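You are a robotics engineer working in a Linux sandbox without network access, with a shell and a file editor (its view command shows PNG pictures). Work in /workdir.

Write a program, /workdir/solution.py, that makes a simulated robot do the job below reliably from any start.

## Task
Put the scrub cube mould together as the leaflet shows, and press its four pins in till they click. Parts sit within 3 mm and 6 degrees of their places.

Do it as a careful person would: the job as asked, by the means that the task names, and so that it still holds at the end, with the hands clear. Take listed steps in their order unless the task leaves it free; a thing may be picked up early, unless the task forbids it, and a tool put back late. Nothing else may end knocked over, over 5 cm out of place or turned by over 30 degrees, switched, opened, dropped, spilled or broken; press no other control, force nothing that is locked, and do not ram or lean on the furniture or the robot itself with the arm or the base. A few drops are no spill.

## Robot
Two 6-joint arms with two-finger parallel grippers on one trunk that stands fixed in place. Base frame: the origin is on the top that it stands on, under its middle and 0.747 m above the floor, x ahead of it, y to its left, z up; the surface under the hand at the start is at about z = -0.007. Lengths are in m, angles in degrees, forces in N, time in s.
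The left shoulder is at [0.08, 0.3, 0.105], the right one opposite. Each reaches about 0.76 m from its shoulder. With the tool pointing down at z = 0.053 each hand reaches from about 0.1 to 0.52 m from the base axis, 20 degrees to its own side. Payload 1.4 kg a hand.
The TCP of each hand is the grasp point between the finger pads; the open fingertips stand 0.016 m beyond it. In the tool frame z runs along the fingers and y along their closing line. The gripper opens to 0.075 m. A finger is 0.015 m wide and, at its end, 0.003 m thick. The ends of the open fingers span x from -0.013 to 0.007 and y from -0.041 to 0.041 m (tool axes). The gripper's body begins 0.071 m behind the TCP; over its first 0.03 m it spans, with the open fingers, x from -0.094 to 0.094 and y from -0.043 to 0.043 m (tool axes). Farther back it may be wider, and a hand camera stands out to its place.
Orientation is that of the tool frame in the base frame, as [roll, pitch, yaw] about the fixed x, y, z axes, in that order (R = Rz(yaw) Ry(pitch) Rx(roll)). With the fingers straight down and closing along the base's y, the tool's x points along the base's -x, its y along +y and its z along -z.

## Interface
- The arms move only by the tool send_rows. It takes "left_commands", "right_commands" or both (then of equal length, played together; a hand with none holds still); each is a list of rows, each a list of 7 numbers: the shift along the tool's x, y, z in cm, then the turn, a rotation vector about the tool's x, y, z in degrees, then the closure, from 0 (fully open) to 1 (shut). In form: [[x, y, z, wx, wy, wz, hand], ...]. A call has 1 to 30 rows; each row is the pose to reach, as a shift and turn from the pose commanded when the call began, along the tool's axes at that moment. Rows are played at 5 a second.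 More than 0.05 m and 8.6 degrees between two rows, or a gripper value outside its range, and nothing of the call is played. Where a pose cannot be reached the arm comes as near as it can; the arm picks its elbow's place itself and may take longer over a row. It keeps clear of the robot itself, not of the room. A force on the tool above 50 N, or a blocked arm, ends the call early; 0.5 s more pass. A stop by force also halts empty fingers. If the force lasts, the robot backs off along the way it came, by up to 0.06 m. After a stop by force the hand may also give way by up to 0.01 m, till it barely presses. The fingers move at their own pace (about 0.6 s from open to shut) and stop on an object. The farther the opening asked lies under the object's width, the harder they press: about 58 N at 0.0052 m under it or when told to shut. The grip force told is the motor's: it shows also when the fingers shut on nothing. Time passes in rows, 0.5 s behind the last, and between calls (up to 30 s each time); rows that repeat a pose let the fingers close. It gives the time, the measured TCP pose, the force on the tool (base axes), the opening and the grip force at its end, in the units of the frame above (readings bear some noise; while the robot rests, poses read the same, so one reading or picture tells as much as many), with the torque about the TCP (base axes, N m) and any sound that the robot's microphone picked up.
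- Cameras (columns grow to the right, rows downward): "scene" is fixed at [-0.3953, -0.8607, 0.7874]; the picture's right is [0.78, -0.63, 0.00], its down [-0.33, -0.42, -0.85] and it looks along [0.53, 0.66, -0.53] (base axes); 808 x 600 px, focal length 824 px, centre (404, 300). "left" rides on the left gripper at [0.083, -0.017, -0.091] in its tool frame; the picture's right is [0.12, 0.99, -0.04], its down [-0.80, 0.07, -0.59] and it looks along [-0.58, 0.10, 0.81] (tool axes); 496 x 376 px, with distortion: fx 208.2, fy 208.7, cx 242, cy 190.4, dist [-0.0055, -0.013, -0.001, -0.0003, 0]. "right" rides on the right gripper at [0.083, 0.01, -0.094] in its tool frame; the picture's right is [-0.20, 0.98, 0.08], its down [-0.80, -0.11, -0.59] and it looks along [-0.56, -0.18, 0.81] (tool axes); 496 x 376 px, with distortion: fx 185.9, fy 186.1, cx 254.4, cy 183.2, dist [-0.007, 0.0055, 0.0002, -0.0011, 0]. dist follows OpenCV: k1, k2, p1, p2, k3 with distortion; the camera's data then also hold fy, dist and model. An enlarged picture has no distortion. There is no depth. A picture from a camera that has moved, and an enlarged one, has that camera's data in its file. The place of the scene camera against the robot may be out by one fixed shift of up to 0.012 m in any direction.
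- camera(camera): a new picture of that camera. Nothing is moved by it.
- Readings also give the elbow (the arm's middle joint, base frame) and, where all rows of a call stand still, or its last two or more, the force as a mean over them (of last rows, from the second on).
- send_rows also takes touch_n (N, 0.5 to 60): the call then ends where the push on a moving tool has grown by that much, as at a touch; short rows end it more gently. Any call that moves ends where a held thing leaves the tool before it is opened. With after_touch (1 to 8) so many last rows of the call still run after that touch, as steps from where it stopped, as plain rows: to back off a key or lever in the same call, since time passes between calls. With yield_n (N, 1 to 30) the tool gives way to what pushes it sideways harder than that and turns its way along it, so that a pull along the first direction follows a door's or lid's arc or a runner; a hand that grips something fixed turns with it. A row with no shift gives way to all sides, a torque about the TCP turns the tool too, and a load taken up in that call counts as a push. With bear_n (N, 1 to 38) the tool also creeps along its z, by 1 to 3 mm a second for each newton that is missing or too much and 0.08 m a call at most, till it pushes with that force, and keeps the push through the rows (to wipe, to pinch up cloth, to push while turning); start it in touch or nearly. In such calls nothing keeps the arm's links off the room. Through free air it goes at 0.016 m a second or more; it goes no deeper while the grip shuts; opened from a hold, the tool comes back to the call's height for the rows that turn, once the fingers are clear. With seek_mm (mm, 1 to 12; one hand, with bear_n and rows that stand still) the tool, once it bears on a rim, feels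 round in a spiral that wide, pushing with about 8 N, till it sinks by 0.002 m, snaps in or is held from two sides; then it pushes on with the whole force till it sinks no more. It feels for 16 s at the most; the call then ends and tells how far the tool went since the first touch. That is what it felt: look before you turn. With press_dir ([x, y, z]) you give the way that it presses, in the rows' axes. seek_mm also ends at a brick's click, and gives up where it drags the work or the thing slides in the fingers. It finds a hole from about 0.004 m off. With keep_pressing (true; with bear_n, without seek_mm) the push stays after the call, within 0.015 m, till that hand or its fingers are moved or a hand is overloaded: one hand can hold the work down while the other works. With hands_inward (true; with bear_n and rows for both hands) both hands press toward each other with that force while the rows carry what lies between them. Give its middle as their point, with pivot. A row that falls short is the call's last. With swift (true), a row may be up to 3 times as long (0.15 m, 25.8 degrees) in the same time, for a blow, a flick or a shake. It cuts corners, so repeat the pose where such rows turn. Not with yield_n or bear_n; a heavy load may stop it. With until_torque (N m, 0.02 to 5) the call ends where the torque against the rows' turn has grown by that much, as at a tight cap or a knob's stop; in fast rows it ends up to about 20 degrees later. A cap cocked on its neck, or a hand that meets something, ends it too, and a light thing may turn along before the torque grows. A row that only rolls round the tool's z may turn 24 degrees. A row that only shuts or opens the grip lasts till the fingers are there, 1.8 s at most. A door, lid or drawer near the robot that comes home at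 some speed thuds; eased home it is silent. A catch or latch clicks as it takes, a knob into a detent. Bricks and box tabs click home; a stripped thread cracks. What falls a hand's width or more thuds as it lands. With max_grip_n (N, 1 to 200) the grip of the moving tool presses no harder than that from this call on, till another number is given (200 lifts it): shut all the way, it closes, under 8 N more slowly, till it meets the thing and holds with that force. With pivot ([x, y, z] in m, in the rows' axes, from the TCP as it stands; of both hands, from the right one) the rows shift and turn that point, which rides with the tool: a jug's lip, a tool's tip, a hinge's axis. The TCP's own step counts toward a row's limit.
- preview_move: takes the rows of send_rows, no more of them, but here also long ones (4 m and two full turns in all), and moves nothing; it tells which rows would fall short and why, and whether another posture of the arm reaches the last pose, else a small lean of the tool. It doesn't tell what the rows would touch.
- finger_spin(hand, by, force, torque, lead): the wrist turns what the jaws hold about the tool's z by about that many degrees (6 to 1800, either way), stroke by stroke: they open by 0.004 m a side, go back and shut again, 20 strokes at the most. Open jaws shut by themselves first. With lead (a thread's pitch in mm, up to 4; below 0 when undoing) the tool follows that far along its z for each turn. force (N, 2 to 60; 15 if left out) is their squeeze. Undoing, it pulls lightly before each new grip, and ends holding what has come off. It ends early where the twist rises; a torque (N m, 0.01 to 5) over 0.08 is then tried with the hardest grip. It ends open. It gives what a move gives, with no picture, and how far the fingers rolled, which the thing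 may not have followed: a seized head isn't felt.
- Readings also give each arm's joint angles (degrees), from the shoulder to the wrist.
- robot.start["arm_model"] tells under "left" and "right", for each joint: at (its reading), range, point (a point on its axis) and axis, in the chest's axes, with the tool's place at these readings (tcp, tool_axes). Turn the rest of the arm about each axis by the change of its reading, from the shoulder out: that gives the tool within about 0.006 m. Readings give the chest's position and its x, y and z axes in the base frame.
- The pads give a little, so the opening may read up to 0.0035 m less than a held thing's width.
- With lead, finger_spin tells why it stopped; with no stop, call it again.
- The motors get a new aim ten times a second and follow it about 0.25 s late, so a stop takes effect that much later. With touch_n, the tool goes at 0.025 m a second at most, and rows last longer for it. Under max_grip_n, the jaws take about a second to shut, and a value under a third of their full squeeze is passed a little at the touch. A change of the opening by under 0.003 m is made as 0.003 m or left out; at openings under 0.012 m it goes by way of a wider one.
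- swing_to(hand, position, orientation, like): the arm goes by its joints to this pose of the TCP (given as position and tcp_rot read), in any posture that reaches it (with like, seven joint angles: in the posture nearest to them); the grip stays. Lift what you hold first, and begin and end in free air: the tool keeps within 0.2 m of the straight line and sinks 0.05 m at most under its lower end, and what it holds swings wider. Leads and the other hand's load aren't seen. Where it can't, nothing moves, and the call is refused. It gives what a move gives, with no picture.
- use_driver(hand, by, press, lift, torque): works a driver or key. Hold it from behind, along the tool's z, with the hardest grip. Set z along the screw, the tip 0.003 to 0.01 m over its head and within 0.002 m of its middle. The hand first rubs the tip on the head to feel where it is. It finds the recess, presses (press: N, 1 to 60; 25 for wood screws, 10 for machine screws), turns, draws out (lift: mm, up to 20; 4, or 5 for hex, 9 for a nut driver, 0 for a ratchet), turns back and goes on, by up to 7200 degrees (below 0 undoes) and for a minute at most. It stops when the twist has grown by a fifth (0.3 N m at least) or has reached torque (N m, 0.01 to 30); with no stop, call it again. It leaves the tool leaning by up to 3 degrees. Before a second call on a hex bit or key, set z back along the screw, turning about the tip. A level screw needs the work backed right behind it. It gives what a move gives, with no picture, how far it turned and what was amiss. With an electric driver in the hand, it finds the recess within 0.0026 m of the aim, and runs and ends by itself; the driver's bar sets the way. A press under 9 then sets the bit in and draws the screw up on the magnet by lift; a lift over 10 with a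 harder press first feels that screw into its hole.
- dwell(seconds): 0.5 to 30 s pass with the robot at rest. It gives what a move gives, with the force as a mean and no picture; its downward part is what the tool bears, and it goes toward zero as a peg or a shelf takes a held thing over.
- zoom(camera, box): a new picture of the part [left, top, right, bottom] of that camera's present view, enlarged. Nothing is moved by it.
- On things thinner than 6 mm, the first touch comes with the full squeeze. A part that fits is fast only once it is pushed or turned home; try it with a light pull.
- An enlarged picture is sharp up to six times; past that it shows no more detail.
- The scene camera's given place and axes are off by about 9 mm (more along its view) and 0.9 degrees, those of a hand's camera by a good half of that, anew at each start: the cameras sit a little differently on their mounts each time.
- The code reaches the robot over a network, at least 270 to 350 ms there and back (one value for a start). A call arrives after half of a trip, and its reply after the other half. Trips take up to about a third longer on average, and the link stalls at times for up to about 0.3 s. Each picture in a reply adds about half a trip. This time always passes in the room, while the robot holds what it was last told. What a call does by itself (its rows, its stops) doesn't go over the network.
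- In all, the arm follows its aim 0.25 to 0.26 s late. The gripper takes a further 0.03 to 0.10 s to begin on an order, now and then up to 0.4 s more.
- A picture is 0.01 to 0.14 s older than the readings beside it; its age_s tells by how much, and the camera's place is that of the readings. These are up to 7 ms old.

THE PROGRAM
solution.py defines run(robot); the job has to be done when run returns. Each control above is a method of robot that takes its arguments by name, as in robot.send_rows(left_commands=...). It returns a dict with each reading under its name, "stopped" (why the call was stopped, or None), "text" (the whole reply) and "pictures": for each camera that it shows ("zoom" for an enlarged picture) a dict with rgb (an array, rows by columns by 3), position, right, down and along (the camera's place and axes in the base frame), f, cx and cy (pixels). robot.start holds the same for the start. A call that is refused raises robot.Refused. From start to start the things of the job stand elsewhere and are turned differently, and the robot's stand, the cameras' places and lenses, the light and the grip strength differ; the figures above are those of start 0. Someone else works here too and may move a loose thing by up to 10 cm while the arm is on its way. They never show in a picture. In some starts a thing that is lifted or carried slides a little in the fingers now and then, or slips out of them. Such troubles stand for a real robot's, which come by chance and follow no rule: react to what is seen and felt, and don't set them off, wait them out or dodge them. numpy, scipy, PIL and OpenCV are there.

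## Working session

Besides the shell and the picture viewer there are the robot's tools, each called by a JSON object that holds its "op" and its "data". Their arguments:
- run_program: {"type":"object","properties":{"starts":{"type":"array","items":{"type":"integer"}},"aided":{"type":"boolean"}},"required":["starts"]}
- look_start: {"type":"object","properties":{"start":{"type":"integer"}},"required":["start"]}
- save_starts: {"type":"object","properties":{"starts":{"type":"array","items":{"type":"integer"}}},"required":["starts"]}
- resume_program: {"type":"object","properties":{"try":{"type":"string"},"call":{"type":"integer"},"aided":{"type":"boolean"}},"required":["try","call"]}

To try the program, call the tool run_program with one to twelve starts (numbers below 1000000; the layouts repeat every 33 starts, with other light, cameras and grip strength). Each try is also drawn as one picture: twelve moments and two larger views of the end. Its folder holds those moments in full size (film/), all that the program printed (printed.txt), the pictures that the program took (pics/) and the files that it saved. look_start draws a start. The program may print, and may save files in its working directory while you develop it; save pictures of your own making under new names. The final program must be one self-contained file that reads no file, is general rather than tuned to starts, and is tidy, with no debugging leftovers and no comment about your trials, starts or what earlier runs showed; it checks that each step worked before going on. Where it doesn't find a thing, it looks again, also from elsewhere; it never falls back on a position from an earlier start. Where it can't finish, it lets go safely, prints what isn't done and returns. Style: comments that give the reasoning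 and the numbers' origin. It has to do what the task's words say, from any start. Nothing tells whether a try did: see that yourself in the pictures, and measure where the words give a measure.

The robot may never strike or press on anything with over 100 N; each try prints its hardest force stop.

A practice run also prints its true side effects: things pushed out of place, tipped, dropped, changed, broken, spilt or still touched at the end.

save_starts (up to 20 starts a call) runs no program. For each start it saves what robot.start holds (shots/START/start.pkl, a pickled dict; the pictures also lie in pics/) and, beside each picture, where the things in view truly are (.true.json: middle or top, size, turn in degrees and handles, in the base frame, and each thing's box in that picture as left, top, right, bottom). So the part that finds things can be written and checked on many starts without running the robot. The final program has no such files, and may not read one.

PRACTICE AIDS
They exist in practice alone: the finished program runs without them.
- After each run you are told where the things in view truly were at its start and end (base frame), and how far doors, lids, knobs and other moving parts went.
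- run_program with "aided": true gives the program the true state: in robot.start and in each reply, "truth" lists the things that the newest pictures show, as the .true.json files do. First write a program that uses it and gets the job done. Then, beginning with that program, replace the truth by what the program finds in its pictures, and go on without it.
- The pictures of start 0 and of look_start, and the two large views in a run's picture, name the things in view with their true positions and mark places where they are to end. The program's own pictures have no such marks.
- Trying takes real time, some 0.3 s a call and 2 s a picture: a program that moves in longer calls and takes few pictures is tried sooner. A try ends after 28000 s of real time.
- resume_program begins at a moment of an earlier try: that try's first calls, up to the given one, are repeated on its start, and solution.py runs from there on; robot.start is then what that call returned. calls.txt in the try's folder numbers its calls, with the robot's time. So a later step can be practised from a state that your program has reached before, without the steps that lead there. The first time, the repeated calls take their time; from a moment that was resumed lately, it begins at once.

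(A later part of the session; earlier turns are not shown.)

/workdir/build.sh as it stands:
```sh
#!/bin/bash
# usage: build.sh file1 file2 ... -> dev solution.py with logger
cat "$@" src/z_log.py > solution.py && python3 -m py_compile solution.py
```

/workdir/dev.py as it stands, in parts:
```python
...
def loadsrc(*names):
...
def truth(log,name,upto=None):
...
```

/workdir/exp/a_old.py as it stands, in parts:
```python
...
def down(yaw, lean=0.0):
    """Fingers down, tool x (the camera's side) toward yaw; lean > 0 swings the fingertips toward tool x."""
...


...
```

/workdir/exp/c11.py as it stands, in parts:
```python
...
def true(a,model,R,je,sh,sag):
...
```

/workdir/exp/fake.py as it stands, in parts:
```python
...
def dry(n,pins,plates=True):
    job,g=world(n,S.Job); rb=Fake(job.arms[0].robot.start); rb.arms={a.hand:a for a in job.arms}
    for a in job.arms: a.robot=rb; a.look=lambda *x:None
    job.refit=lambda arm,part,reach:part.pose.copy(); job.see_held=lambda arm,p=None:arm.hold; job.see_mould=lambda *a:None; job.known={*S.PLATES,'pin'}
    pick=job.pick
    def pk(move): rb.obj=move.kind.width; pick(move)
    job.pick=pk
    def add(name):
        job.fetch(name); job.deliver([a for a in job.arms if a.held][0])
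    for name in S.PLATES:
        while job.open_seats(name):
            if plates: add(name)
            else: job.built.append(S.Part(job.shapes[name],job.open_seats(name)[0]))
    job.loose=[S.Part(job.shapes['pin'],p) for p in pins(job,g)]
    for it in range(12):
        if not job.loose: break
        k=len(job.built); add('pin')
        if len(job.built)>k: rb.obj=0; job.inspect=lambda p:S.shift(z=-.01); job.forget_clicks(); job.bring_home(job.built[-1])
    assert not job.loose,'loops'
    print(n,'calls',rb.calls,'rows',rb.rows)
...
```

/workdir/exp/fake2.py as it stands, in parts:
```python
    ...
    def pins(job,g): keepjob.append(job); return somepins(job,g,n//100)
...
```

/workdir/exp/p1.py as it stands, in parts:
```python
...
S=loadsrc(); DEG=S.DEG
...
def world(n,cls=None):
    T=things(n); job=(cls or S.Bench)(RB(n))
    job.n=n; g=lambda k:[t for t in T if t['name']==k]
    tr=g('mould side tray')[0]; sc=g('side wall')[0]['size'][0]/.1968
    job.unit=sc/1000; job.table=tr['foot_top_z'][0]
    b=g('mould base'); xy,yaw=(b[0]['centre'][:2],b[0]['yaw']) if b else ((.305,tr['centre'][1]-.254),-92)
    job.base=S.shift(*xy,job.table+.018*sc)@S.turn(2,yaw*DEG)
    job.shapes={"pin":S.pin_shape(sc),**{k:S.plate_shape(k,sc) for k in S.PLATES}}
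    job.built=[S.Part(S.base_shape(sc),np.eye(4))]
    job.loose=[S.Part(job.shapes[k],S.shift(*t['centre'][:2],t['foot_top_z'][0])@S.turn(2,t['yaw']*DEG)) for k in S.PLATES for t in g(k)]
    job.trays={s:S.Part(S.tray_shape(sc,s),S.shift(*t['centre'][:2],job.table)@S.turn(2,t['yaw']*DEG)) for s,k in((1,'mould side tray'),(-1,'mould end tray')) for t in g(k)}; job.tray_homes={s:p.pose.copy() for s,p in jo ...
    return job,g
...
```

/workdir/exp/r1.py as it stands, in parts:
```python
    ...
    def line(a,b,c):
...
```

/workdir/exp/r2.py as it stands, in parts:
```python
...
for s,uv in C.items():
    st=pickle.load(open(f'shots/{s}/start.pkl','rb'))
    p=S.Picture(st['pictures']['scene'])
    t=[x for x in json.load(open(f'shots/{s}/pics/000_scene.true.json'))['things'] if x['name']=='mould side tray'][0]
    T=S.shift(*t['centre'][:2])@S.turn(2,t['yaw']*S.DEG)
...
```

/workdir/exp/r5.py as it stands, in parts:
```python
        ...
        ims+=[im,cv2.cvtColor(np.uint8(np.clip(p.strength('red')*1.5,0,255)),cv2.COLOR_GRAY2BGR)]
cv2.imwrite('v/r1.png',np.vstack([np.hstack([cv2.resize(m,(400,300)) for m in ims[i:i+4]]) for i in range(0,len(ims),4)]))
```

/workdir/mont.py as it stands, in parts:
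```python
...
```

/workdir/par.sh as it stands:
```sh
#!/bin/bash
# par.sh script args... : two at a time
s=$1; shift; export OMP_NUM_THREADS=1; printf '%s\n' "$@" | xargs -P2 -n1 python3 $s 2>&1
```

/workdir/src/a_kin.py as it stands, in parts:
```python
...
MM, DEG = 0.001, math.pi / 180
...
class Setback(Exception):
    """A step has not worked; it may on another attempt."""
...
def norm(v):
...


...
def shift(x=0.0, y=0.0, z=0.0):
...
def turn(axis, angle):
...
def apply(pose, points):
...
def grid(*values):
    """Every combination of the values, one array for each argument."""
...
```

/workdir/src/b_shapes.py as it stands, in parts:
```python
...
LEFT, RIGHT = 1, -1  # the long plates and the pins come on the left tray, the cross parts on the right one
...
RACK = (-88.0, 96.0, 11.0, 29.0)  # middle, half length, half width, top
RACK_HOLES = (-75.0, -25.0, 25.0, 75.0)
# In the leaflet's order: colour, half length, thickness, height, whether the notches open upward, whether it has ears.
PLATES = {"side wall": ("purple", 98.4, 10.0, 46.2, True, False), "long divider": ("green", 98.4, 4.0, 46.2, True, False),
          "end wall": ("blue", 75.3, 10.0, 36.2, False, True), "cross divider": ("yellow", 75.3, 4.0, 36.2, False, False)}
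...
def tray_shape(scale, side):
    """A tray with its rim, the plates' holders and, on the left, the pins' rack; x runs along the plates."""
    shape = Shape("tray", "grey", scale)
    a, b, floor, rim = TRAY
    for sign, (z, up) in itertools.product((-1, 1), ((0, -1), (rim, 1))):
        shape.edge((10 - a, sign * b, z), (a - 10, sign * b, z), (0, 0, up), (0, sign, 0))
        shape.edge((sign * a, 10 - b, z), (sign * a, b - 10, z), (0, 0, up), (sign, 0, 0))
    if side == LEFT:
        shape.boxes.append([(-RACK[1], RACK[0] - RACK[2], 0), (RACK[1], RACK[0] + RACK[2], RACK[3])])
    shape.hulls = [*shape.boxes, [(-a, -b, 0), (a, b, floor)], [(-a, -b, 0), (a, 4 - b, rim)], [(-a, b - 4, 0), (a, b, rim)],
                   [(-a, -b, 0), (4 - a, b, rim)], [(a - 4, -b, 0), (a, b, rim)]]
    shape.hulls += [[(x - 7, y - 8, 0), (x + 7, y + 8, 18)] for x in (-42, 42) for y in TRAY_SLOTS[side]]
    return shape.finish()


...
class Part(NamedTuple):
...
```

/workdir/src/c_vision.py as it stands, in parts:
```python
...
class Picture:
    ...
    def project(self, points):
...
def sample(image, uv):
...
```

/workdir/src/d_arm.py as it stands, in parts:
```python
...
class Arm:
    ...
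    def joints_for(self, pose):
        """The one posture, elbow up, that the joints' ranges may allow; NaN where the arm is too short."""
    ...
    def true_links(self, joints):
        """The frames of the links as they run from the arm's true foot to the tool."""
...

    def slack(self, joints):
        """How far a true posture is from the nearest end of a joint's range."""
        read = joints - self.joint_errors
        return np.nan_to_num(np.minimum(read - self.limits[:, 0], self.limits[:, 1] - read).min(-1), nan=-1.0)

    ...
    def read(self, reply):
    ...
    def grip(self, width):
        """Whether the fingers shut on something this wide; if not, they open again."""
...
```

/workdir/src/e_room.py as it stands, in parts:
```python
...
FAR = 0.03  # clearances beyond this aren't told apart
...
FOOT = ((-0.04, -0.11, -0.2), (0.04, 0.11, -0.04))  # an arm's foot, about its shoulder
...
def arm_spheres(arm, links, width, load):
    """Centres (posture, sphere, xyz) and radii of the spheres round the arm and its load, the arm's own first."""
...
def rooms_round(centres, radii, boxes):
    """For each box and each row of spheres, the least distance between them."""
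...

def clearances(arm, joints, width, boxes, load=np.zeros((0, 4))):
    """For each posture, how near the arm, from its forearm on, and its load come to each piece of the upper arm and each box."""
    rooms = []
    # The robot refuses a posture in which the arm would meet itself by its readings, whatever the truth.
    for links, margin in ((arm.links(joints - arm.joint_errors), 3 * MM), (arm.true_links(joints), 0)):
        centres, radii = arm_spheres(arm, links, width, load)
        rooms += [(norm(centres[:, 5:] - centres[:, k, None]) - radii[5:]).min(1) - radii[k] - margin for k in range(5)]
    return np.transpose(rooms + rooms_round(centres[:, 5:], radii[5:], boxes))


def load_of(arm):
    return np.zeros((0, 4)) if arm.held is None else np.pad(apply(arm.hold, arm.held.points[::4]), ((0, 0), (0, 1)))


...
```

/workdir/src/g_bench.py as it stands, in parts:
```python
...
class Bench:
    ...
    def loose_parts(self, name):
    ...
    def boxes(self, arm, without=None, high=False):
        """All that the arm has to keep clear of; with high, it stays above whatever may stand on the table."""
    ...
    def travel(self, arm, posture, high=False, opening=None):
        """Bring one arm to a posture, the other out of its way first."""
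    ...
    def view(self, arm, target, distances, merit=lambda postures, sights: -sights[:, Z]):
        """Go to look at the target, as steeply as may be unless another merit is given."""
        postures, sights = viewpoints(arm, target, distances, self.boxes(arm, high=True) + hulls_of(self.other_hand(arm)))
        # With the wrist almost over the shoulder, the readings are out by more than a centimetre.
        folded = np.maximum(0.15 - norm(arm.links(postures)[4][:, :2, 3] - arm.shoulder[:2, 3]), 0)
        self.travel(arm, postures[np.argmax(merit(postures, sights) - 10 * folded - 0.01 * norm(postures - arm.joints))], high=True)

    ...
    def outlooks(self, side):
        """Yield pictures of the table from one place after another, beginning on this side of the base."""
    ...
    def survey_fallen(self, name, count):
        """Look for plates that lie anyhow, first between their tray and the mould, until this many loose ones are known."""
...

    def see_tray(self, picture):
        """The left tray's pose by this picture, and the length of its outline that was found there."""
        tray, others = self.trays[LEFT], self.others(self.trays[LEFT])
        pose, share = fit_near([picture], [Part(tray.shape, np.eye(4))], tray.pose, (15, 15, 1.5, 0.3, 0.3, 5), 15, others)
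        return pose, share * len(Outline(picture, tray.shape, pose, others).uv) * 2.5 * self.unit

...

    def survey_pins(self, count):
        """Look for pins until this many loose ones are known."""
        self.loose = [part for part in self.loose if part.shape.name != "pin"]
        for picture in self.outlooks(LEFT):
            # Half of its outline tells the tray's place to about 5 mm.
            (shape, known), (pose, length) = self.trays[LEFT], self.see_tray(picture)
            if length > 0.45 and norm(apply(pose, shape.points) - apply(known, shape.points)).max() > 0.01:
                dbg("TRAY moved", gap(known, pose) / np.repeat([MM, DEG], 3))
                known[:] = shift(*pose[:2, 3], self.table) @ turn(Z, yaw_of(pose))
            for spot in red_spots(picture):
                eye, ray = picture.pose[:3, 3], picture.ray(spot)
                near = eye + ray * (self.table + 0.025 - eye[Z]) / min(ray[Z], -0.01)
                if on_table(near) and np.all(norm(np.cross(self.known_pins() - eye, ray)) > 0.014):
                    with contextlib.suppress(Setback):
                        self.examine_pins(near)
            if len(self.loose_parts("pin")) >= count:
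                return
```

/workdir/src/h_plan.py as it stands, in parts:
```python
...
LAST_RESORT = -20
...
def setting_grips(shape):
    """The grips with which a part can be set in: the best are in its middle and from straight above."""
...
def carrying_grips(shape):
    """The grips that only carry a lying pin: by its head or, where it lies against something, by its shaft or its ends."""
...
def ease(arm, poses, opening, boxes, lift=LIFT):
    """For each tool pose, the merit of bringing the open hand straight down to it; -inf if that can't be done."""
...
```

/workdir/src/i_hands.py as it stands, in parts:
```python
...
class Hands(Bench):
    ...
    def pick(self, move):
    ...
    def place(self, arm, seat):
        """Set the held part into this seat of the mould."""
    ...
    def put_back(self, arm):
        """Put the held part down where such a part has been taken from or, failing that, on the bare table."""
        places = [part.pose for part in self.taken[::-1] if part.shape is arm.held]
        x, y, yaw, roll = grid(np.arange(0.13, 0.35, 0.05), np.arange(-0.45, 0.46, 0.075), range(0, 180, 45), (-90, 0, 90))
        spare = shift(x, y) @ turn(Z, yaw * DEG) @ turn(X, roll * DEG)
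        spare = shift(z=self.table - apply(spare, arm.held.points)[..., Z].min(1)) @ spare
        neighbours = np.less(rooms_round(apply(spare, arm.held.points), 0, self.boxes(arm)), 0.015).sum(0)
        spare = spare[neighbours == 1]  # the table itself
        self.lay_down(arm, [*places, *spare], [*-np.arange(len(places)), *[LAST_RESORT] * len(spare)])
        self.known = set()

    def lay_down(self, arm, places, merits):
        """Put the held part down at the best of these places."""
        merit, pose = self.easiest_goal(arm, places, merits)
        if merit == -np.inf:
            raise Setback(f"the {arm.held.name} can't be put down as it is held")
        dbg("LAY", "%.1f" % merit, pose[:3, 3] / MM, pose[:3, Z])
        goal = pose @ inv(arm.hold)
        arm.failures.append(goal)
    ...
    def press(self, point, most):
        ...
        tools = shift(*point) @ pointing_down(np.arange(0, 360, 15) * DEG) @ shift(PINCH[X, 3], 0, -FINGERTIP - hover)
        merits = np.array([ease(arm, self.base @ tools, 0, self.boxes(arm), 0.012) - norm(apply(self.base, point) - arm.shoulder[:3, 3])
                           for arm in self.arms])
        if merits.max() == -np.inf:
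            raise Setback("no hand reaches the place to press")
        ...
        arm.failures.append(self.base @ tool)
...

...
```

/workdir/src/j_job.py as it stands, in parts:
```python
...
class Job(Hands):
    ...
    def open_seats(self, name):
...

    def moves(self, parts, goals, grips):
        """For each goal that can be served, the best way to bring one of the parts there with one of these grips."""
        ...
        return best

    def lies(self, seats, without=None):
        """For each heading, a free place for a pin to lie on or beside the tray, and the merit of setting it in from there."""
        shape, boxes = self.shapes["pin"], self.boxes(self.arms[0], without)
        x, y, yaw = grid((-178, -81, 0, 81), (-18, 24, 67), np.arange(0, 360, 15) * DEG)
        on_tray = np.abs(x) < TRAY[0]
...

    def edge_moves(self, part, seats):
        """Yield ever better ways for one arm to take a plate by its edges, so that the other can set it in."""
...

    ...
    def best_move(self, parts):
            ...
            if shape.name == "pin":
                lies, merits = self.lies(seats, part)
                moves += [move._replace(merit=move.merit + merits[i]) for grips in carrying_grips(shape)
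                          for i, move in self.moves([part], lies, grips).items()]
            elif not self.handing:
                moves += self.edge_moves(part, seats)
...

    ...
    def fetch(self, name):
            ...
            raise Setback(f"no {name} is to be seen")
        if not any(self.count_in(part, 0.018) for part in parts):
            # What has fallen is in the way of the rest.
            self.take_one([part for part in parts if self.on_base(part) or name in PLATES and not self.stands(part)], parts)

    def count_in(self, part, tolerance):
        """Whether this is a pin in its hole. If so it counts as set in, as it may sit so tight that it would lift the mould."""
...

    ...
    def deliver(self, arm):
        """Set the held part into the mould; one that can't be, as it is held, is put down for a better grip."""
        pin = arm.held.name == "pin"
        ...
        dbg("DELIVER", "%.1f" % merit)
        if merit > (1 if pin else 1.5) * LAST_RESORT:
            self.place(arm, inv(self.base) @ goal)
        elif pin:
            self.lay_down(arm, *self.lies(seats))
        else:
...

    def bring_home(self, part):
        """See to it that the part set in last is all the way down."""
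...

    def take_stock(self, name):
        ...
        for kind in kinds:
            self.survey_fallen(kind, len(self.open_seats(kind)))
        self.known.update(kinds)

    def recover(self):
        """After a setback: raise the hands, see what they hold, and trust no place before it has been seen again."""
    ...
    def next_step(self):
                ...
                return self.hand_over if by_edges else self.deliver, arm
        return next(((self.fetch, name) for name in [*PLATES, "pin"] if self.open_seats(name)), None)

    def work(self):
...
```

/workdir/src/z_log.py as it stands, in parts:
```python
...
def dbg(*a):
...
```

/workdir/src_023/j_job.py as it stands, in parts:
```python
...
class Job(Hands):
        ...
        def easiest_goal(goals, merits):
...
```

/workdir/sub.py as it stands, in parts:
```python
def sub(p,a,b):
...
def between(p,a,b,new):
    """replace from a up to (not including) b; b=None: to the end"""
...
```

```bash
cd /workdir && cat > /tmp/p3.py <<'E'
import sys,re,glob; sys.path.insert(0,'/workdir')
from sub import *
sub('d','''    def slack(self, joints):''','''    def wrist_reach(self, joints):
        """How far the wrist is from the shoulder's upright axis. Close to it, the readings are out by over a centimetre."""
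        return norm(self.links(joints)[4][..., :2, 3] - self.shoulder[:2, 3])

    def slack(self, joints):''')
between('g','        # With the wrist almost over','        self.travel(arm, postures[np.argmax','''        folded = np.maximum(0.15 - arm.wrist_reach(postures), 0)
''')
between('e','def clearances','\n\ndef load_of','''def clearances(arm, joints, width, boxes, load=np.zeros((0, 4))):
    """For each posture, how near the arm, from its forearm on, and its load come to each piece of its rest and to each box."""
    rooms = [arm.wrist_reach(joints) - 0.04]
    # The robot refuses a posture in which the arm would meet itself by its readings, whatever the truth.
    as_read = arm.links(joints - arm.joint_errors), [(arm.shoulder, *FOOT)], 3 * MM
    for links, obstacles, margin in as_read, (arm.true_links(joints), boxes, 0):
        centres, radii = arm_spheres(arm, links, width, load)
        rooms += [(norm(centres[:, 5:] - centres[:, k, None]) - radii[5:]).min(1) - radii[k] - margin for k in range(5)]
        rooms += rooms_round(centres[:, 5:], radii[5:], obstacles)
    return np.transpose(rooms)
''')
between('i','        merits = np.array([ease(arm, self.base @ tools','        if merits.max() == -np.inf','''
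        def merit(arm):
            # A push is commanded centimetres beyond the pose, and the robot refuses it if the hand would meet the arm there.
            room = np.fmin(clearances(arm, arm.joints_for(self.base @ tools), 0, []).min(1), FAR)
            distance = norm(apply(self.base, point) - arm.foot[:3, 3])
            return ease(arm, self.base @ tools, 0, self.boxes(arm), 0.012) + room / 0.01 - distance

        merits = np.array([merit(arm) for arm in self.arms])
''')
# putting down
sub('i','''        self.lay_down(arm, [*places, *spare], [*-np.arange(len(places)), *[LAST_RESORT] * len(spare)])
        self.known = set()

    def lay_down(self, arm, places, merits):
        """Put the held part down at the best of these places."""
        merit, pose = self.easiest_goal(arm, places, merits)
        if merit == -np.inf:
            raise Setback(f"the {arm.held.name} can't be put down as it is held")
        dbg("LAY", "%.1f" % merit, pose[:3, 3] / MM, pose[:3, Z])
''','''        merit, pose = self.easiest_goal(arm, [*places, *spare], [*-np.arange(len(places)), *[LAST_RESORT] * len(spare)])
        if merit == -np.inf:
            raise Setback(f"the {arm.held.name} can't be put down as it is held")
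        self.lay_down(arm, pose)
        self.known = set()

    def lay_down(self, arm, pose):
        dbg("LAY", pose[:3, 3] / MM, pose[:3, Z])
''')
between('j','        if merit > (1 if pin else 1.5)','    def bring_home','''        if merit > (1 if pin else 1.5) * LAST_RESORT and arm.held.name == self.next_kind():
            self.place(arm, inv(self.base) @ goal)
            return
        merit, lie = self.easiest_goal(arm, *self.lies(seats)) if pin else (-np.inf, None)
        if merit > -np.inf:
            self.lay_down(arm, lie)
        else:
            self.put_back(arm)

''')
sub('j','''"""Set the held part into the mould; one that can't be, as it is held, is put down for a better grip."""''',
'''"""Set the held part into the mould; one that can't be yet, or not as it is held, is put down."""''')
sub('j','''        return next(((self.fetch, name) for name in [*PLATES, "pin"] if self.open_seats(name)), None)
''','''        return self.next_kind() and (self.fetch, self.next_kind())
''')
sub('j','''    def moves(self, parts''','''    def next_kind(self):
        return next((name for name in [*PLATES, "pin"] if self.open_seats(name)), None)

    def moves(self, parts''')
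sub('j','''                lies, merits = self.lies(seats, part)
                moves += [move._replace(merit=move.merit + merits[i]) for grips in carrying_grips(shape)
                          for i, move in self.moves([part], lies, grips).items()]
''','''                moves += self.layings(part, carrying_grips(shape))
''')
sub('j','''    def lies(self, seats, without=None):''','''    def lies(self, without=None):''')
sub('j','''        shape, boxes = self.shapes["pin"], self.boxes(self.arms[0], without)
''','''        shape, seats, boxes = self.shapes["pin"], self.goals("pin"), self.boxes(self.arms[0], without)
''')
sub('j','*self.lies(seats))','*self.lies())')
sub('j','''    def edge_moves(''','''    def layings(self, pin, kinds):
        """The ways to lay a pin down where it is better off, with these kinds of grips."""
        lies, merits = self.lies(pin)
        return [move._replace(merit=move.merit + merits[i]) for grips in kinds for i, move in self.moves([pin], lies, grips).items()]

    def edge_moves(''')
s=open('src/j_job.py').read()
s=re.sub(r'self\.base @ np\.array\(self\.open_seats\(([\w.]+)\)\)',r'self.goals(\1)',s); open('src/j_job.py','w').write(s)
sub('j','''    def next_kind(self):''','''    def goals(self, name):
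        return self.base @ np.array(self.open_seats(name))

    def next_kind(self):''')
sub('j','''        if not any(self.count_in(part, 0.018) for part in parts):
''','''        if move := self.precaution():
            self.pick(move)
        elif not any(self.count_in(part, 0.018) for part in parts):
''')
sub('j','''    def count_in(''','''    def precaution(self):
        """The move, if any, that is due before the first plate's grip jolts the tray: to lay down a pin that stands on its
        tip between the rack and the rim. It would topple off the tray, and might send others rolling off the table."""
        if len(self.built) > 1 or any(arm.failures for arm in self.arms):
            return None
        outside = [pin for pin in self.loose_parts("pin") if (inv(self.trays[LEFT].pose) @ pin.pose)[Y, 3] < (RACK[0] - RACK[2]) * self.unit]
        moves = [move for pin in outside if pin.pose[Z, Z] > 0.9 for move in self.layings(pin, [setting_grips(pin.shape)])]
        return max((move for move in moves if move.merit > LAST_RESORT), key=lambda move: move.merit, default=None)

    def count_in(''')
sub('j','''            self.survey_fallen(kind, len(self.open_seats(kind)))
''','''            self.survey_fallen(kind, len(self.open_seats(kind)))
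        if len(self.built) == 1:
            self.survey_pins(len(self.open_seats("pin")), pictures=2)
''')
between('g','        if side == LEFT:\n            # Till','\n    def see_tray','')
sub('g','''    def survey_pins(self, count):
        """Look for pins until this many loose ones are known."""''','''    def survey_pins(self, count, pictures=None):
        """Look for pins until this many loose ones are known."""''')
sub('g','for picture in self.outlooks(LEFT):','for picture in itertools.islice(self.outlooks(LEFT), pictures):')
sub('b','''RACK_HOLES = (-75.0, -25.0, 25.0, 75.0)
''','')
E
python3 /tmp/p3.py; grep -n "RACK_HOLES\|lay_down\|self.lies" src/*.py | cut -c1-150; python3 - <<'E'
from sub import *
sub('exp/fake.py','''    for name in S.PLATES:
        while job.open''','''    job.loose+=[S.Part(job.shapes['pin'],p) for p in pins(job,g)]
    for name in S.PLATES:
        while job.open''')
sub('exp/fake.py','''    job.loose=[S.Part(job.shapes['pin'],p) for p in pins(job,g)]
''','')
sub('exp/fake.py',"'RELAY'","'LAY'")
E
timeout 550 ./par.sh exp/fake.py 24 30 4 22 2>&1 | grep -v "wall left\|divider\|end wall" | cut -c1-160
```

```text
src/i_hands.py:263:        self.lay_down(arm, pose)
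src/i_hands.py:266:    def lay_down(self, arm, pose):
src/j_job.py:70:        lies, merits = self.lies(pin)
src/j_job.py:220:        merit, lie = self.easiest_goal(arm, *self.lies()) if pin else (-np.inf, None)
src/j_job.py:222:            self.lay_down(arm, lie)
MOVE pin left -9.9 [185.6 500.3  44.2] lean 46 w 19 [0. 0.] [-442.1   -7.5   -9.3] [ 0.8  0.  -0.6]
LAY [312.9 659.1   8.4] [-1.   0.3  0. ]
MOVE pin left -0.5 [206.  393.   45.3] lean 10 w 19 [0. 0.] [86.9 92.1 37.1] [-0.2  0.  -1. ]
MOVE pin left -9.4 [312.9 659.1   8.4] lean 46 w 19 [0. 0.] [-86.9 -92.1  37.1] [-0.7  0.  -0.7]
MOVE pin left -5.0 [136.6 502.6   8. ] lean 90 w 19 [0. 0.] [-345.3   41.7   -4.1] [-0. -0. -1.]
LAY [358.8 560.6  13.6] [-0.9  0.5  0. ]
MOVE pin left -6.3 [358.8 560.6  13.6] lean 58 w 19 [0. 0.] [-86.9  92.1  37.1] [ 0.5 -0.  -0.8]
MOVE pin left -9.6 [231.3 496.9  14. ] lean 90 w 8 [0. 0.] [-342.7   40.8   -4.1] [ 0.  0. -1.]
LAY [357.7 558.1  13.6] [-1.   0.3  0. ]
MOVE pin left -4.6 [357.7 558.1  13.6] lean 58 w 19 [0. 0.] [ 86.9 -92.1  37.1] [ 0.5 -0.  -0.8]
24 calls 238 rows 1650
36s
MOVE pin left -10.7 [143.8 538.6  33.7] lean 50 w 18 [0. 0.] [-418.2 -108.9   -8.9] [ 0.7  0.  -0.7]
LAY [210.8 645.7  -1.1] [-0.8 -0.6  0. ]
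MOVE pin left -0.7 [175.  395.   33.8] lean 10 w 18 [0. 0.] [-82.6 -87.6  35.3] [ 0.2  0.  -1. ]
MOVE pin left -8.7 [210.8 645.7  -1.1] lean 50 w 18 [0. 0.] [ 82.6 -87.6  35.3] [-0.6  0.  -0.8]
MOVE pin left -6.0 [177.  625.2  -1. ] lean 90 w 18 [0. 0.] [-342.   -14.1   -3.9] [ 0.  0. -1.]
LAY [302.8 566.3   3.9] [-1.   0.2  0. ]
MOVE pin left -10.1 [302.8 566.3   3.9] lean 62 w 18 [0. 0.] [-82.6  87.6  35.3] [ 0.5 -0.  -0.9]
MOVE pin left -11.3 [106.1 464.1  -1. ] lean 90 w 18 [0. 0.] [-344.5  -13.4   -3.9] [ 0.  -0.2 -1. ]
LAY [303.6 568.8   3.9] [-0.9  0.4  0. ]
MOVE pin left -7.1 [303.6 568.8   3.9] lean 58 w 18 [0. 0.] [-82.6  87.6  35.3] [ 0.5 -0.  -0.8]
30 calls 239 rows 1675
42s
MOVE pin left -12.1 [238.  282.   33.2] lean 50 w 17 [0. 0.] [-422.    85.2   -8.3] [ 0.8  0.  -0.6]
LAY [408.6 406.9   3.4] [-0.4  0.9  0. ]
MOVE pin left -1.5 [252.  222.   37.2] lean 30 w 17 [0. 0.] [77.6 82.2 33.1] [-0.5  0.  -0.9]
MOVE pin left -7.4 [198.6 319.    4. ] lean 58 w 17 [0. 0.] [ 77.6 -82.2  33.1] [ 0.5 -0.  -0.8]
MOVE pin left -6.9 [408.6 406.9   3.4] lean 58 w 17 [0. 0.] [-77.6  82.2  33.1] [ 0.5 -0.  -0.8]
22 calls 209 rows 1595
15s
MOVE pin left -10.7 [223.2 330.4  41.9] lean 50 w 18 [0. 0.] [-434.    83.6   -9.1] [ 0.8 -0.  -0.6]
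LAY [363.4 513.9   6.1] [-0.6  0.8  0. ]
MOVE pin left -1.0 [235. 260.  42.] lean 20 w 18 [0. 0.] [84.3 89.4 36. ] [-0.3  0.  -0.9]
MOVE pin left -6.6 [363.4 513.9   6.1] lean 58 w 18 [0. 0.] [ 84.3 -89.4  36. ] [ 0.5 -0.  -0.8]
MOVE pin left -6.3 [278.  475.4   7.6] lean 90 w 18 [0. 0.] [-340.5   81.3   -4. ] [ 0.1 -0.  -1. ]
LAY [398.1 412.4  11.2] [-0.6  0.8  0. ]
MOVE pin left -9.3 [398.1 412.4  11.2] lean 58 w 18 [0. 0.] [-84.3  89.4  36. ] [ 0.5 -0.  -0.8]
MOVE pin left -15.7 [267.  349.1  11. ] lean 90 w 52 [0. 0.] [-427.9   14.1   -9.1] [-0.2 -0.  -1. ]
LAY [334.1 502.1   6.1] [ 0.6 -0.8  0. ]
MOVE pin left -5.2 [334.1 502.1   6.1] lean 62 w 18 [0. 0.] [-84.3 -89.4  36. ] [ 0.5 -0.  -0.9]
4 calls 250 rows 1862
49s
```

```bash
cd /workdir && cat > exp/r6.py <<'E'
import sys,pickle,json,collections; sys.path.insert(0,'.')
from dev import *
S=loadsrc(); D=collections.defaultdict(list)
for s in range(40):
    th=[t for f in ('scene','left','right') for t in json.load(open(f'shots/{s}/pics/000_{f}.true.json'))['things']]
    t=[x for x in th if x['name']=='mould side tray'][0]
    T=S.shift(*t['centre'][:2])@S.turn(2,t['yaw']*S.DEG)
    for x in {x['name']:x for x in th}.values():
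        c=S.apply(S.shift(*x['centre'])@S.turn(2,x['yaw']*S.DEG),S.grid(*[(-.5,.5)]*3).T*x['size'])
        D[x['name']].append(np.r_[S.apply(S.inv(T),c).min(0)[:2],S.apply(S.inv(T),c).max(0),c[:,0].min()])
for k,v in D.items(): print(k,len(v),np.min(v,0)[:2],np.max(v,0)[2:5],'min x',np.min(v,0)[5])
# top views
ims=[]
for s in (30,6,3,20,13,14,24,7,12,22,10,5):
    st=pickle.load(open(f'shots/{s}/start.pkl','rb')); p=S.Picture(st['pictures']['scene'])
    t=[x for x in json.load(open(f'shots/{s}/pics/000_scene.true.json'))['things'] if x['name']=='mould side tray'][0]
    T=S.shift(*t['centre'][:2],t['foot_top_z'][0])@S.turn(2,t['yaw']*S.DEG)
    x,y=np.meshgrid(np.arange(-.4,.5,.002),np.arange(.4,-.2,-.002))
    im=S.sample(p.rgb,p.project(S.apply(T,np.stack([x,y,0*x],-1)))).astype(np.uint8)[...,::-1].copy()
    for yy in (.15,.2,.25): cv2.line(im,(0,int((.4-yy)/.002)),(450,int((.4-yy)/.002)),(0,0,255),1)
    q=S.apply(S.inv(T),[(.47,-1,0),(.47,1,0)]); cv2.line(im,*[(int((a+.4)/.002),int((.4-b)/.002)) for a,b,_ in q],(255,0,0),1)
    cv2.putText(im,str(s),(5,290),0,1,(0,255,255),2); ims.append(im)
cv2.imwrite('v/r1.png',np.vstack([np.hstack(ims[i:i+4]) for i in range(0,len(ims),4)]))
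E
python3 exp/r6.py
```

```text
side wall 40 [-0.1043  0.0788] [0.1146 0.1178 0.0535] min x 0.32454237339717645
long divider 40 [-0.1038  0.001 ] [0.1038 0.006  0.0535] min x 0.24581943104066725
end wall 40 [0.3961 0.0347] [0.6743 0.1407 0.043 ] min x 0.32064309169416366
cross divider 40 [ 0.4186 -0.0475] [0.6506 0.0361 0.043 ] min x 0.24061453979079006
locking pin 40 [ 0.0128 -0.1032] [ 0.0897 -0.0707  0.0625] min x 0.16155902159295868
mould end tray 39 [ 0.3715 -0.1699] [0.703  0.1639 0.02  ] min x 0.12289396673187453
mould side tray 40 [-0.1215 -0.124 ] [0.1215 0.124  0.03  ] min x 0.12097907668731422
card pack 16 [0.47   0.2472] [0.6116 0.4102 0.032 ] min x 0.5194351990717908
ribbon reel 19 [0.5897 0.1926] [0.7557 0.4266 0.029 ] min x 0.45675316762678797
mailer bundle 8 [-0.2972  0.2091] [0.0198 0.4119 0.095 ] min x 0.4604140723024099
twine spool 3 [0.719 0.312] [0.793  0.3864 0.0885] min x 0.5914463967490025
mould base 5 [ 0.1425 -0.1201] [0.3685 0.0999 0.0185] min x 0.17540348868781663
```

View /workdir/v/r1.png

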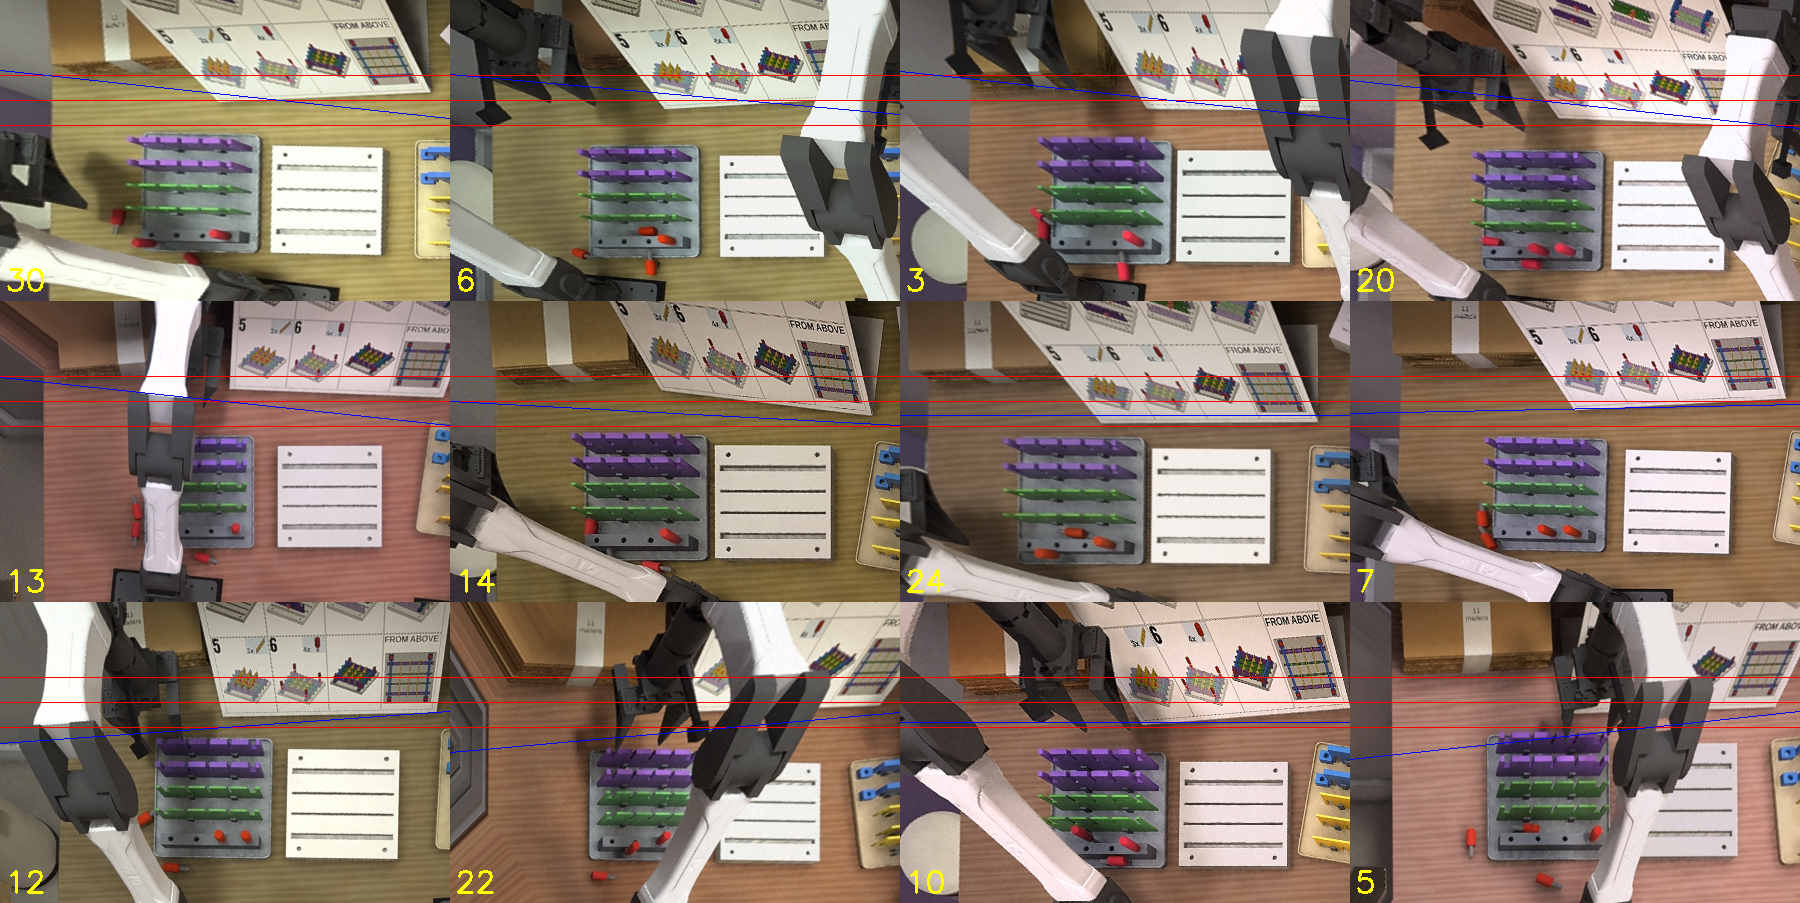

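```bash
cd /workdir && ./build.sh src/[a-y]_*.py; python3 -c "import ast;ast.parse(open('solution.py').read())"
```

```text
(no output)
```

{"op": "run_program", "data": {"starts": [24,90,70,55,96,50], "aided": true}}

```text
start 24: the program ran to its end; ended at 1842 s after 920 calls; force stops 0; side effects: none; picture: runs/030_start24/film.png
truly, at the start (base frame, m): side wall middle [0.346, 0.471, 0.028], turned -90.0 degrees; side wall middle [0.391, 0.471, 0.028], turned 89.0 degrees; long divider middle [0.256, 0.472, 0.028], turned -90.0 degrees; long divider middle [0.301, 0.471, 0.028], turned -90.0 degrees; end wall middle [0.321, -0.085, 0.023], turned 87.0 degrees; end wall middle [0.371, -0.088, 0.023], turned 87.0 degrees; cross divider middle [0.185, -0.079, 0.023], turned 87.0 degrees; cross divider middle [0.21, -0.095, 0.023], turned 81.0 degrees; cross divider middle [0.275, -0.083, 0.023], turned 87.0 degrees; locking pin middle [0.234, 0.487, 0.014], turned -5.0 degrees; locking pin middle [0.187, 0.5, 0.034], turned -102.0 degrees; locking pin middle [0.131, 0.494, 0.008], turned -33.0 degrees; locking pin middle [0.206, 0.393, 0.035], turned -90.0 degrees; mould side tray middle [0.298, 0.471, 0.014], turned -90.0 degrees; ribbon reel middle [0.552, -0.201, 0.013], turned -42.0 degrees; twine spool middle [0.647, -0.285, 0.044], turned -90.0 degrees
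truly, at the end (base frame, m): side wall middle [0.219, 0.216, 0.031], turned 90.0 degrees; side wall middle [0.351, 0.216, 0.031], turned -90.0 degrees; long divider middle [0.264, 0.216, 0.031], turned 90.0 degrees; long divider middle [0.306, 0.216, 0.031], turned 90.0 degrees; end wall middle [0.286, 0.303, 0.037], turned 180.0 degrees; end wall middle [0.285, 0.129, 0.037], turned 180.0 degrees; cross divider middle [0.285, 0.258, 0.037], turned -180.0 degrees; cross divider middle [0.285, 0.217, 0.037], turned -180.0 degrees; cross divider middle [0.285, 0.175, 0.037], turned -180.0 degrees; locking pin middle [0.281, 0.556, 0.014], turned 45.0 degrees; locking pin middle [0.377, 0.129, 0.035], turned -79.0 degrees; locking pin middle [0.377, 0.303, 0.035], turned 93.0 degrees; locking pin middle [0.193, 0.303, 0.035], turned -10.0 degrees; mould side tray middle [0.299, 0.472, 0.014], turned -91.0 degrees; mould base middle [0.285, 0.216, 0.008], turned -90.0 degrees

start 90: the program ran to its end; ended at 1962 s after 968 calls; force stops 0; side effects: none; picture: runs/030_start90/film.png
truly, at the start (base frame, m): side wall middle [0.346, 0.471, 0.028], turned -90.0 degrees; side wall middle [0.391, 0.471, 0.028], turned 89.0 degrees; long divider middle [0.256, 0.472, 0.028], turned -90.0 degrees; long divider middle [0.301, 0.471, 0.028], turned -90.0 degrees; end wall middle [0.321, -0.085, 0.023], turned 87.0 degrees; end wall middle [0.371, -0.088, 0.023], turned 87.0 degrees; cross divider middle [0.185, -0.079, 0.023], turned 87.0 degrees; cross divider middle [0.21, -0.095, 0.023], turned 81.0 degrees; cross divider middle [0.275, -0.083, 0.023], turned 87.0 degrees; locking pin middle [0.229, 0.487, 0.014], turned 175.0 degrees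; locking pin middle [0.187, 0.5, 0.034], turned -102.0 degrees; locking pin middle [0.143, 0.479, 0.008], turned -36.0 degrees; locking pin middle [0.206, 0.393, 0.035], turned -90.0 degrees; mould side tray middle [0.298, 0.471, 0.014], turned -90.0 degrees; ribbon reel middle [0.552, -0.201, 0.013], turned -42.0 degrees; twine spool middle [0.647, -0.285, 0.044], turned -90.0 degrees
truly, at the end (base frame, m): side wall middle [0.218, 0.217, 0.031], turned -91.0 degrees; side wall middle [0.35, 0.215, 0.031], turned -91.0 degrees; long divider middle [0.263, 0.217, 0.031], turned 89.0 degrees; long divider middle [0.305, 0.216, 0.031], turned 89.0 degrees; end wall middle [0.286, 0.303, 0.037], turned 179.0 degrees; end wall middle [0.282, 0.129, 0.037], turned 179.0 degrees; cross divider middle [0.285, 0.258, 0.037], turned 179.0 degrees; cross divider middle [0.284, 0.216, 0.037], turned 179.0 degrees; cross divider middle [0.283, 0.175, 0.037], turned 179.0 degrees; locking pin middle [0.282, 0.474, 0.014], turned 15.0 degrees; locking pin middle [0.375, 0.128, 0.035], turned -67.0 degrees; locking pin middle [0.378, 0.301, 0.035], turned -62.0 degrees; locking pin middle [0.193, 0.304, 0.035], turned -11.0 degrees; mould side tray middle [0.298, 0.47, 0.014], turned -91.0 degrees; mould base middle [0.284, 0.216, 0.008], turned -91.0 degrees

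start 70: the program ran to its end; ended at 1202 s after 598 calls; force stops 0; side effects: none; picture: runs/030_start70/film.png
truly, at the start (base frame, m): side wall middle [0.377, 0.325, 0.025], turned -95.0 degrees; side wall middle [0.42, 0.322, 0.025], turned 85.0 degrees; long divider middle [0.29, 0.332, 0.025], turned -95.0 degrees; long divider middle [0.333, 0.329, 0.025], turned -95.0 degrees; end wall middle [0.338, -0.186, 0.02], turned 89.0 degrees; end wall middle [0.387, -0.186, 0.02], turned 89.0 degrees; cross divider middle [0.206, -0.184, 0.02], turned 89.0 degrees; cross divider middle [0.25, -0.185, 0.02], turned 89.0 degrees; cross divider middle [0.293, -0.185, 0.02], turned 89.0 degrees; locking pin middle [0.272, 0.359, 0.011], turned 145.0 degrees; locking pin middle [0.294, 0.496, 0.006], turned -128.0 degrees; locking pin middle [0.224, 0.33, 0.032], turned 56.0 degrees; locking pin middle [0.235, 0.26, 0.032], turned -95.0 degrees; mould side tray middle [0.33, 0.329, 0.012], turned -95.0 degrees; mould end tray middle [0.297, -0.185, 0.007], turned -91.0 degrees; card pack middle [0.601, -0.253, 0.014], turned -75.0 degrees
truly, at the end (base frame, m): side wall middle [0.236, 0.08, 0.028], turned 85.0 degrees; side wall middle [0.364, 0.07, 0.028], turned -95.0 degrees; long divider middle [0.32, 0.073, 0.028], turned -95.0 degrees; long divider middle [0.28, 0.077, 0.028], turned -95.0 degrees; end wall middle [0.307, 0.159, 0.034], turned 176.0 degrees; end wall middle [0.293, -0.009, 0.034], turned -4.0 degrees; cross divider middle [0.304, 0.115, 0.034], turned 176.0 degrees; cross divider middle [0.297, 0.035, 0.034], turned -5.0 degrees; cross divider middle [0.3, 0.075, 0.034], turned -4.0 degrees; locking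 pin middle [0.396, 0.152, 0.032], turned 146.0 degrees; locking pin middle [0.204, -0.002, 0.032], turned 79.0 degrees; locking pin middle [0.217, 0.166, 0.032], turned 146.0 degrees; locking pin middle [0.382, -0.016, 0.032], turned -162.0 degrees; mould side tray middle [0.33, 0.33, 0.012], turned -94.0 degrees

start 55: the program ran to its end; ended at 1295 s after 644 calls; force stops 0; side effects: none; picture: runs/030_start55/film.png
truly, at the start (base frame, m): side wall middle [0.379, 0.235, 0.022], turned -95.0 degrees; side wall middle [0.419, 0.231, 0.022], turned 85.0 degrees; long divider middle [0.299, 0.242, 0.022], turned -95.0 degrees; long divider middle [0.339, 0.238, 0.022], turned -95.0 degrees; end wall middle [0.327, -0.302, 0.017], turned 92.0 degrees; end wall middle [0.372, -0.3, 0.017], turned 92.0 degrees; cross divider middle [0.222, -0.295, 0.017], turned 90.0 degrees; cross divider middle [0.246, -0.306, 0.017], turned 92.0 degrees; cross divider middle [0.286, -0.304, 0.017], turned 92.0 degrees; locking pin middle [0.207, 0.323, 0.004], turned 179.0 degrees; locking pin middle [0.238, 0.282, 0.024], turned -75.0 degrees; locking pin middle [0.248, 0.176, 0.028], turned -95.0 degrees; mould side tray middle [0.336, 0.239, 0.009], turned -95.0 degrees; mould end tray middle [0.29, -0.304, 0.004], turned -88.0 degrees; ribbon reel middle [0.546, -0.476, 0.01], turned -108.0 degrees; card pack middle [0.639, -0.346, 0.011], turned -109.0 degrees
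truly, at the end (base frame, m): side wall middle [0.361, -0.019, 0.024], turned 85.0 degrees; side wall middle [0.244, -0.009, 0.024], turned -95.0 degrees; long divider middle [0.321, -0.016, 0.024], turned -95.0 degrees; long divider middle [0.284, -0.013, 0.024], turned -95.0 degrees; end wall middle [0.309, 0.062, 0.029], turned -5.0 degrees; end wall middle [0.296, -0.091, 0.029], turned -5.0 degrees; cross divider middle [0.306, 0.023, 0.029], turned -5.0 degrees; cross divider middle [0.299, -0.052, 0.029], turned -5.0 degrees; cross divider middle [0.302, -0.014, 0.029], turned 175.0 degrees; locking pin middle [0.39, 0.055, 0.028], turned 19.0 degrees; locking pin middle [0.214, -0.084, 0.028], turned 169.0 degrees; locking pin middle [0.227, 0.07, 0.028], turned -101.0 degrees; locking pin middle [0.377, -0.099, 0.028], turned 174.0 degrees; mould end tray middle [0.29, -0.304, 0.004], turned -88.0 degrees; mould side tray middle [0.336, 0.238, 0.009], turned -95.0 degrees

start 96: the program ran to its end; ended at 1947 s after 903 calls; force stops 0; side effects: none; picture: runs/030_start96/film.png
truly, at the start (base frame, m): side wall middle [0.301, 0.483, 0.018], turned -84.0 degrees; side wall middle [0.343, 0.487, 0.018], turned 96.0 degrees; long divider middle [0.215, 0.474, 0.018], turned -84.0 degrees; long divider middle [0.258, 0.479, 0.018], turned -84.0 degrees; end wall middle [0.346, -0.053, 0.013], turned 97.0 degrees; end wall middle [0.394, -0.047, 0.013], turned 97.0 degrees; cross divider middle [0.218, -0.068, 0.013], turned 97.0 degrees; cross divider middle [0.276, -0.059, 0.013], turned 93.0 degrees; cross divider middle [0.303, -0.058, 0.013], turned 97.0 degrees; locking pin middle [0.143, 0.538, 0.024], turned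 -48.0 degrees; locking pin middle [0.187, 0.62, -0.001], turned 87.0 degrees; locking pin middle [0.113, 0.472, -0.001], turned 147.0 degrees; locking pin middle [0.175, 0.395, 0.024], turned -84.0 degrees; mould side tray middle [0.255, 0.478, 0.005], turned -84.0 degrees; ribbon reel middle [0.615, -0.162, 0.004], turned -58.0 degrees; mould end tray middle [0.307, -0.057, 0.0], turned -83.0 degrees
truly, at the end (base frame, m): side wall middle [0.331, 0.23, 0.021], turned 96.0 degrees; side wall middle [0.207, 0.217, 0.021], turned -84.0 degrees; long divider middle [0.249, 0.221, 0.021], turned 96.0 degrees; long divider middle [0.289, 0.225, 0.021], turned 96.0 degrees; end wall middle [0.26, 0.305, 0.026], turned -174.0 degrees; end wall middle [0.278, 0.141, 0.026], turned -174.0 degrees; cross divider middle [0.265, 0.263, 0.026], turned -174.0 degrees; cross divider middle [0.269, 0.223, 0.026], turned -174.0 degrees; cross divider middle [0.273, 0.184, 0.026], turned -174.0 degrees; locking pin middle [0.365, 0.15, 0.025], turned 61.0 degrees; locking pin middle [0.348, 0.315, 0.025], turned 1.0 degrees; locking pin middle [0.23, 0.558, 0.004], turned -129.0 degrees; locking pin middle [0.173, 0.297, 0.025], turned 1.0 degrees; mould side tray middle [0.254, 0.478, 0.005], turned -84.0 degrees; mould base middle [0.269, 0.223, -0.001], turned -84.0 degrees

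start 50: the program ran to its end; ended at 1325 s after 647 calls; force stops 0; side effects: none; picture: runs/030_start50/film.png
truly, at the start (base frame, m): side wall middle [0.359, 0.291, 0.028], turned -90.0 degrees; side wall middle [0.422, 0.279, 0.028], turned 91.0 degrees; long divider middle [0.269, 0.291, 0.028], turned -90.0 degrees; long divider middle [0.314, 0.291, 0.028], turned -90.0 degrees; end wall middle [0.37, -0.223, 0.023], turned 88.0 degrees; end wall middle [0.421, -0.225, 0.023], turned 88.0 degrees; cross divider middle [0.234, -0.218, 0.023], turned 88.0 degrees; cross divider middle [0.279, -0.22, 0.023], turned 88.0 degrees; cross divider middle [0.324, -0.221, 0.023], turned 88.0 degrees; locking pin middle [0.202, 0.385, 0.035], turned 81.0 degrees; locking pin middle [0.336, 0.441, 0.008], turned 88.0 degrees; locking pin middle [0.197, 0.27, 0.031], turned 146.0 degrees; locking pin middle [0.219, 0.212, 0.035], turned -90.0 degrees; mould side tray middle [0.311, 0.291, 0.014], turned -90.0 degrees; mould end tray middle [0.329, -0.221, 0.009], turned -92.0 degrees; ribbon reel middle [0.607, -0.405, 0.014], turned -31.0 degrees
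truly, at the end (base frame, m): side wall middle [0.233, 0.036, 0.032], turned 90.0 degrees; side wall middle [0.365, 0.036, 0.032], turned -90.0 degrees; long divider middle [0.278, 0.036, 0.032], turned 90.0 degrees; long divider middle [0.32, 0.036, 0.032], turned -90.0 degrees; end wall middle [0.3, -0.051, 0.037], turned 0.0 degrees; end wall middle [0.3, 0.123, 0.037], turned 0.0 degrees; cross divider middle [0.299, -0.006, 0.037], turned 0.0 degrees; cross divider middle [0.299, 0.078, 0.037], turned 0.0 degrees; cross divider middle [0.299, 0.036, 0.037], turned 0.0 degrees; locking pin middle [0.391, 0.123, 0.035], turned -19.0 degrees; locking pin middle [0.207, 0.123, 0.035], turned -112.0 degrees; locking pin middle [0.391, -0.051, 0.035], turned -28.0 degrees; mould side tray middle [0.312, 0.291, 0.014], turned -90.0 degrees; mould end tray middle [0.33, -0.221, 0.009], turned -92.0 degrees
```

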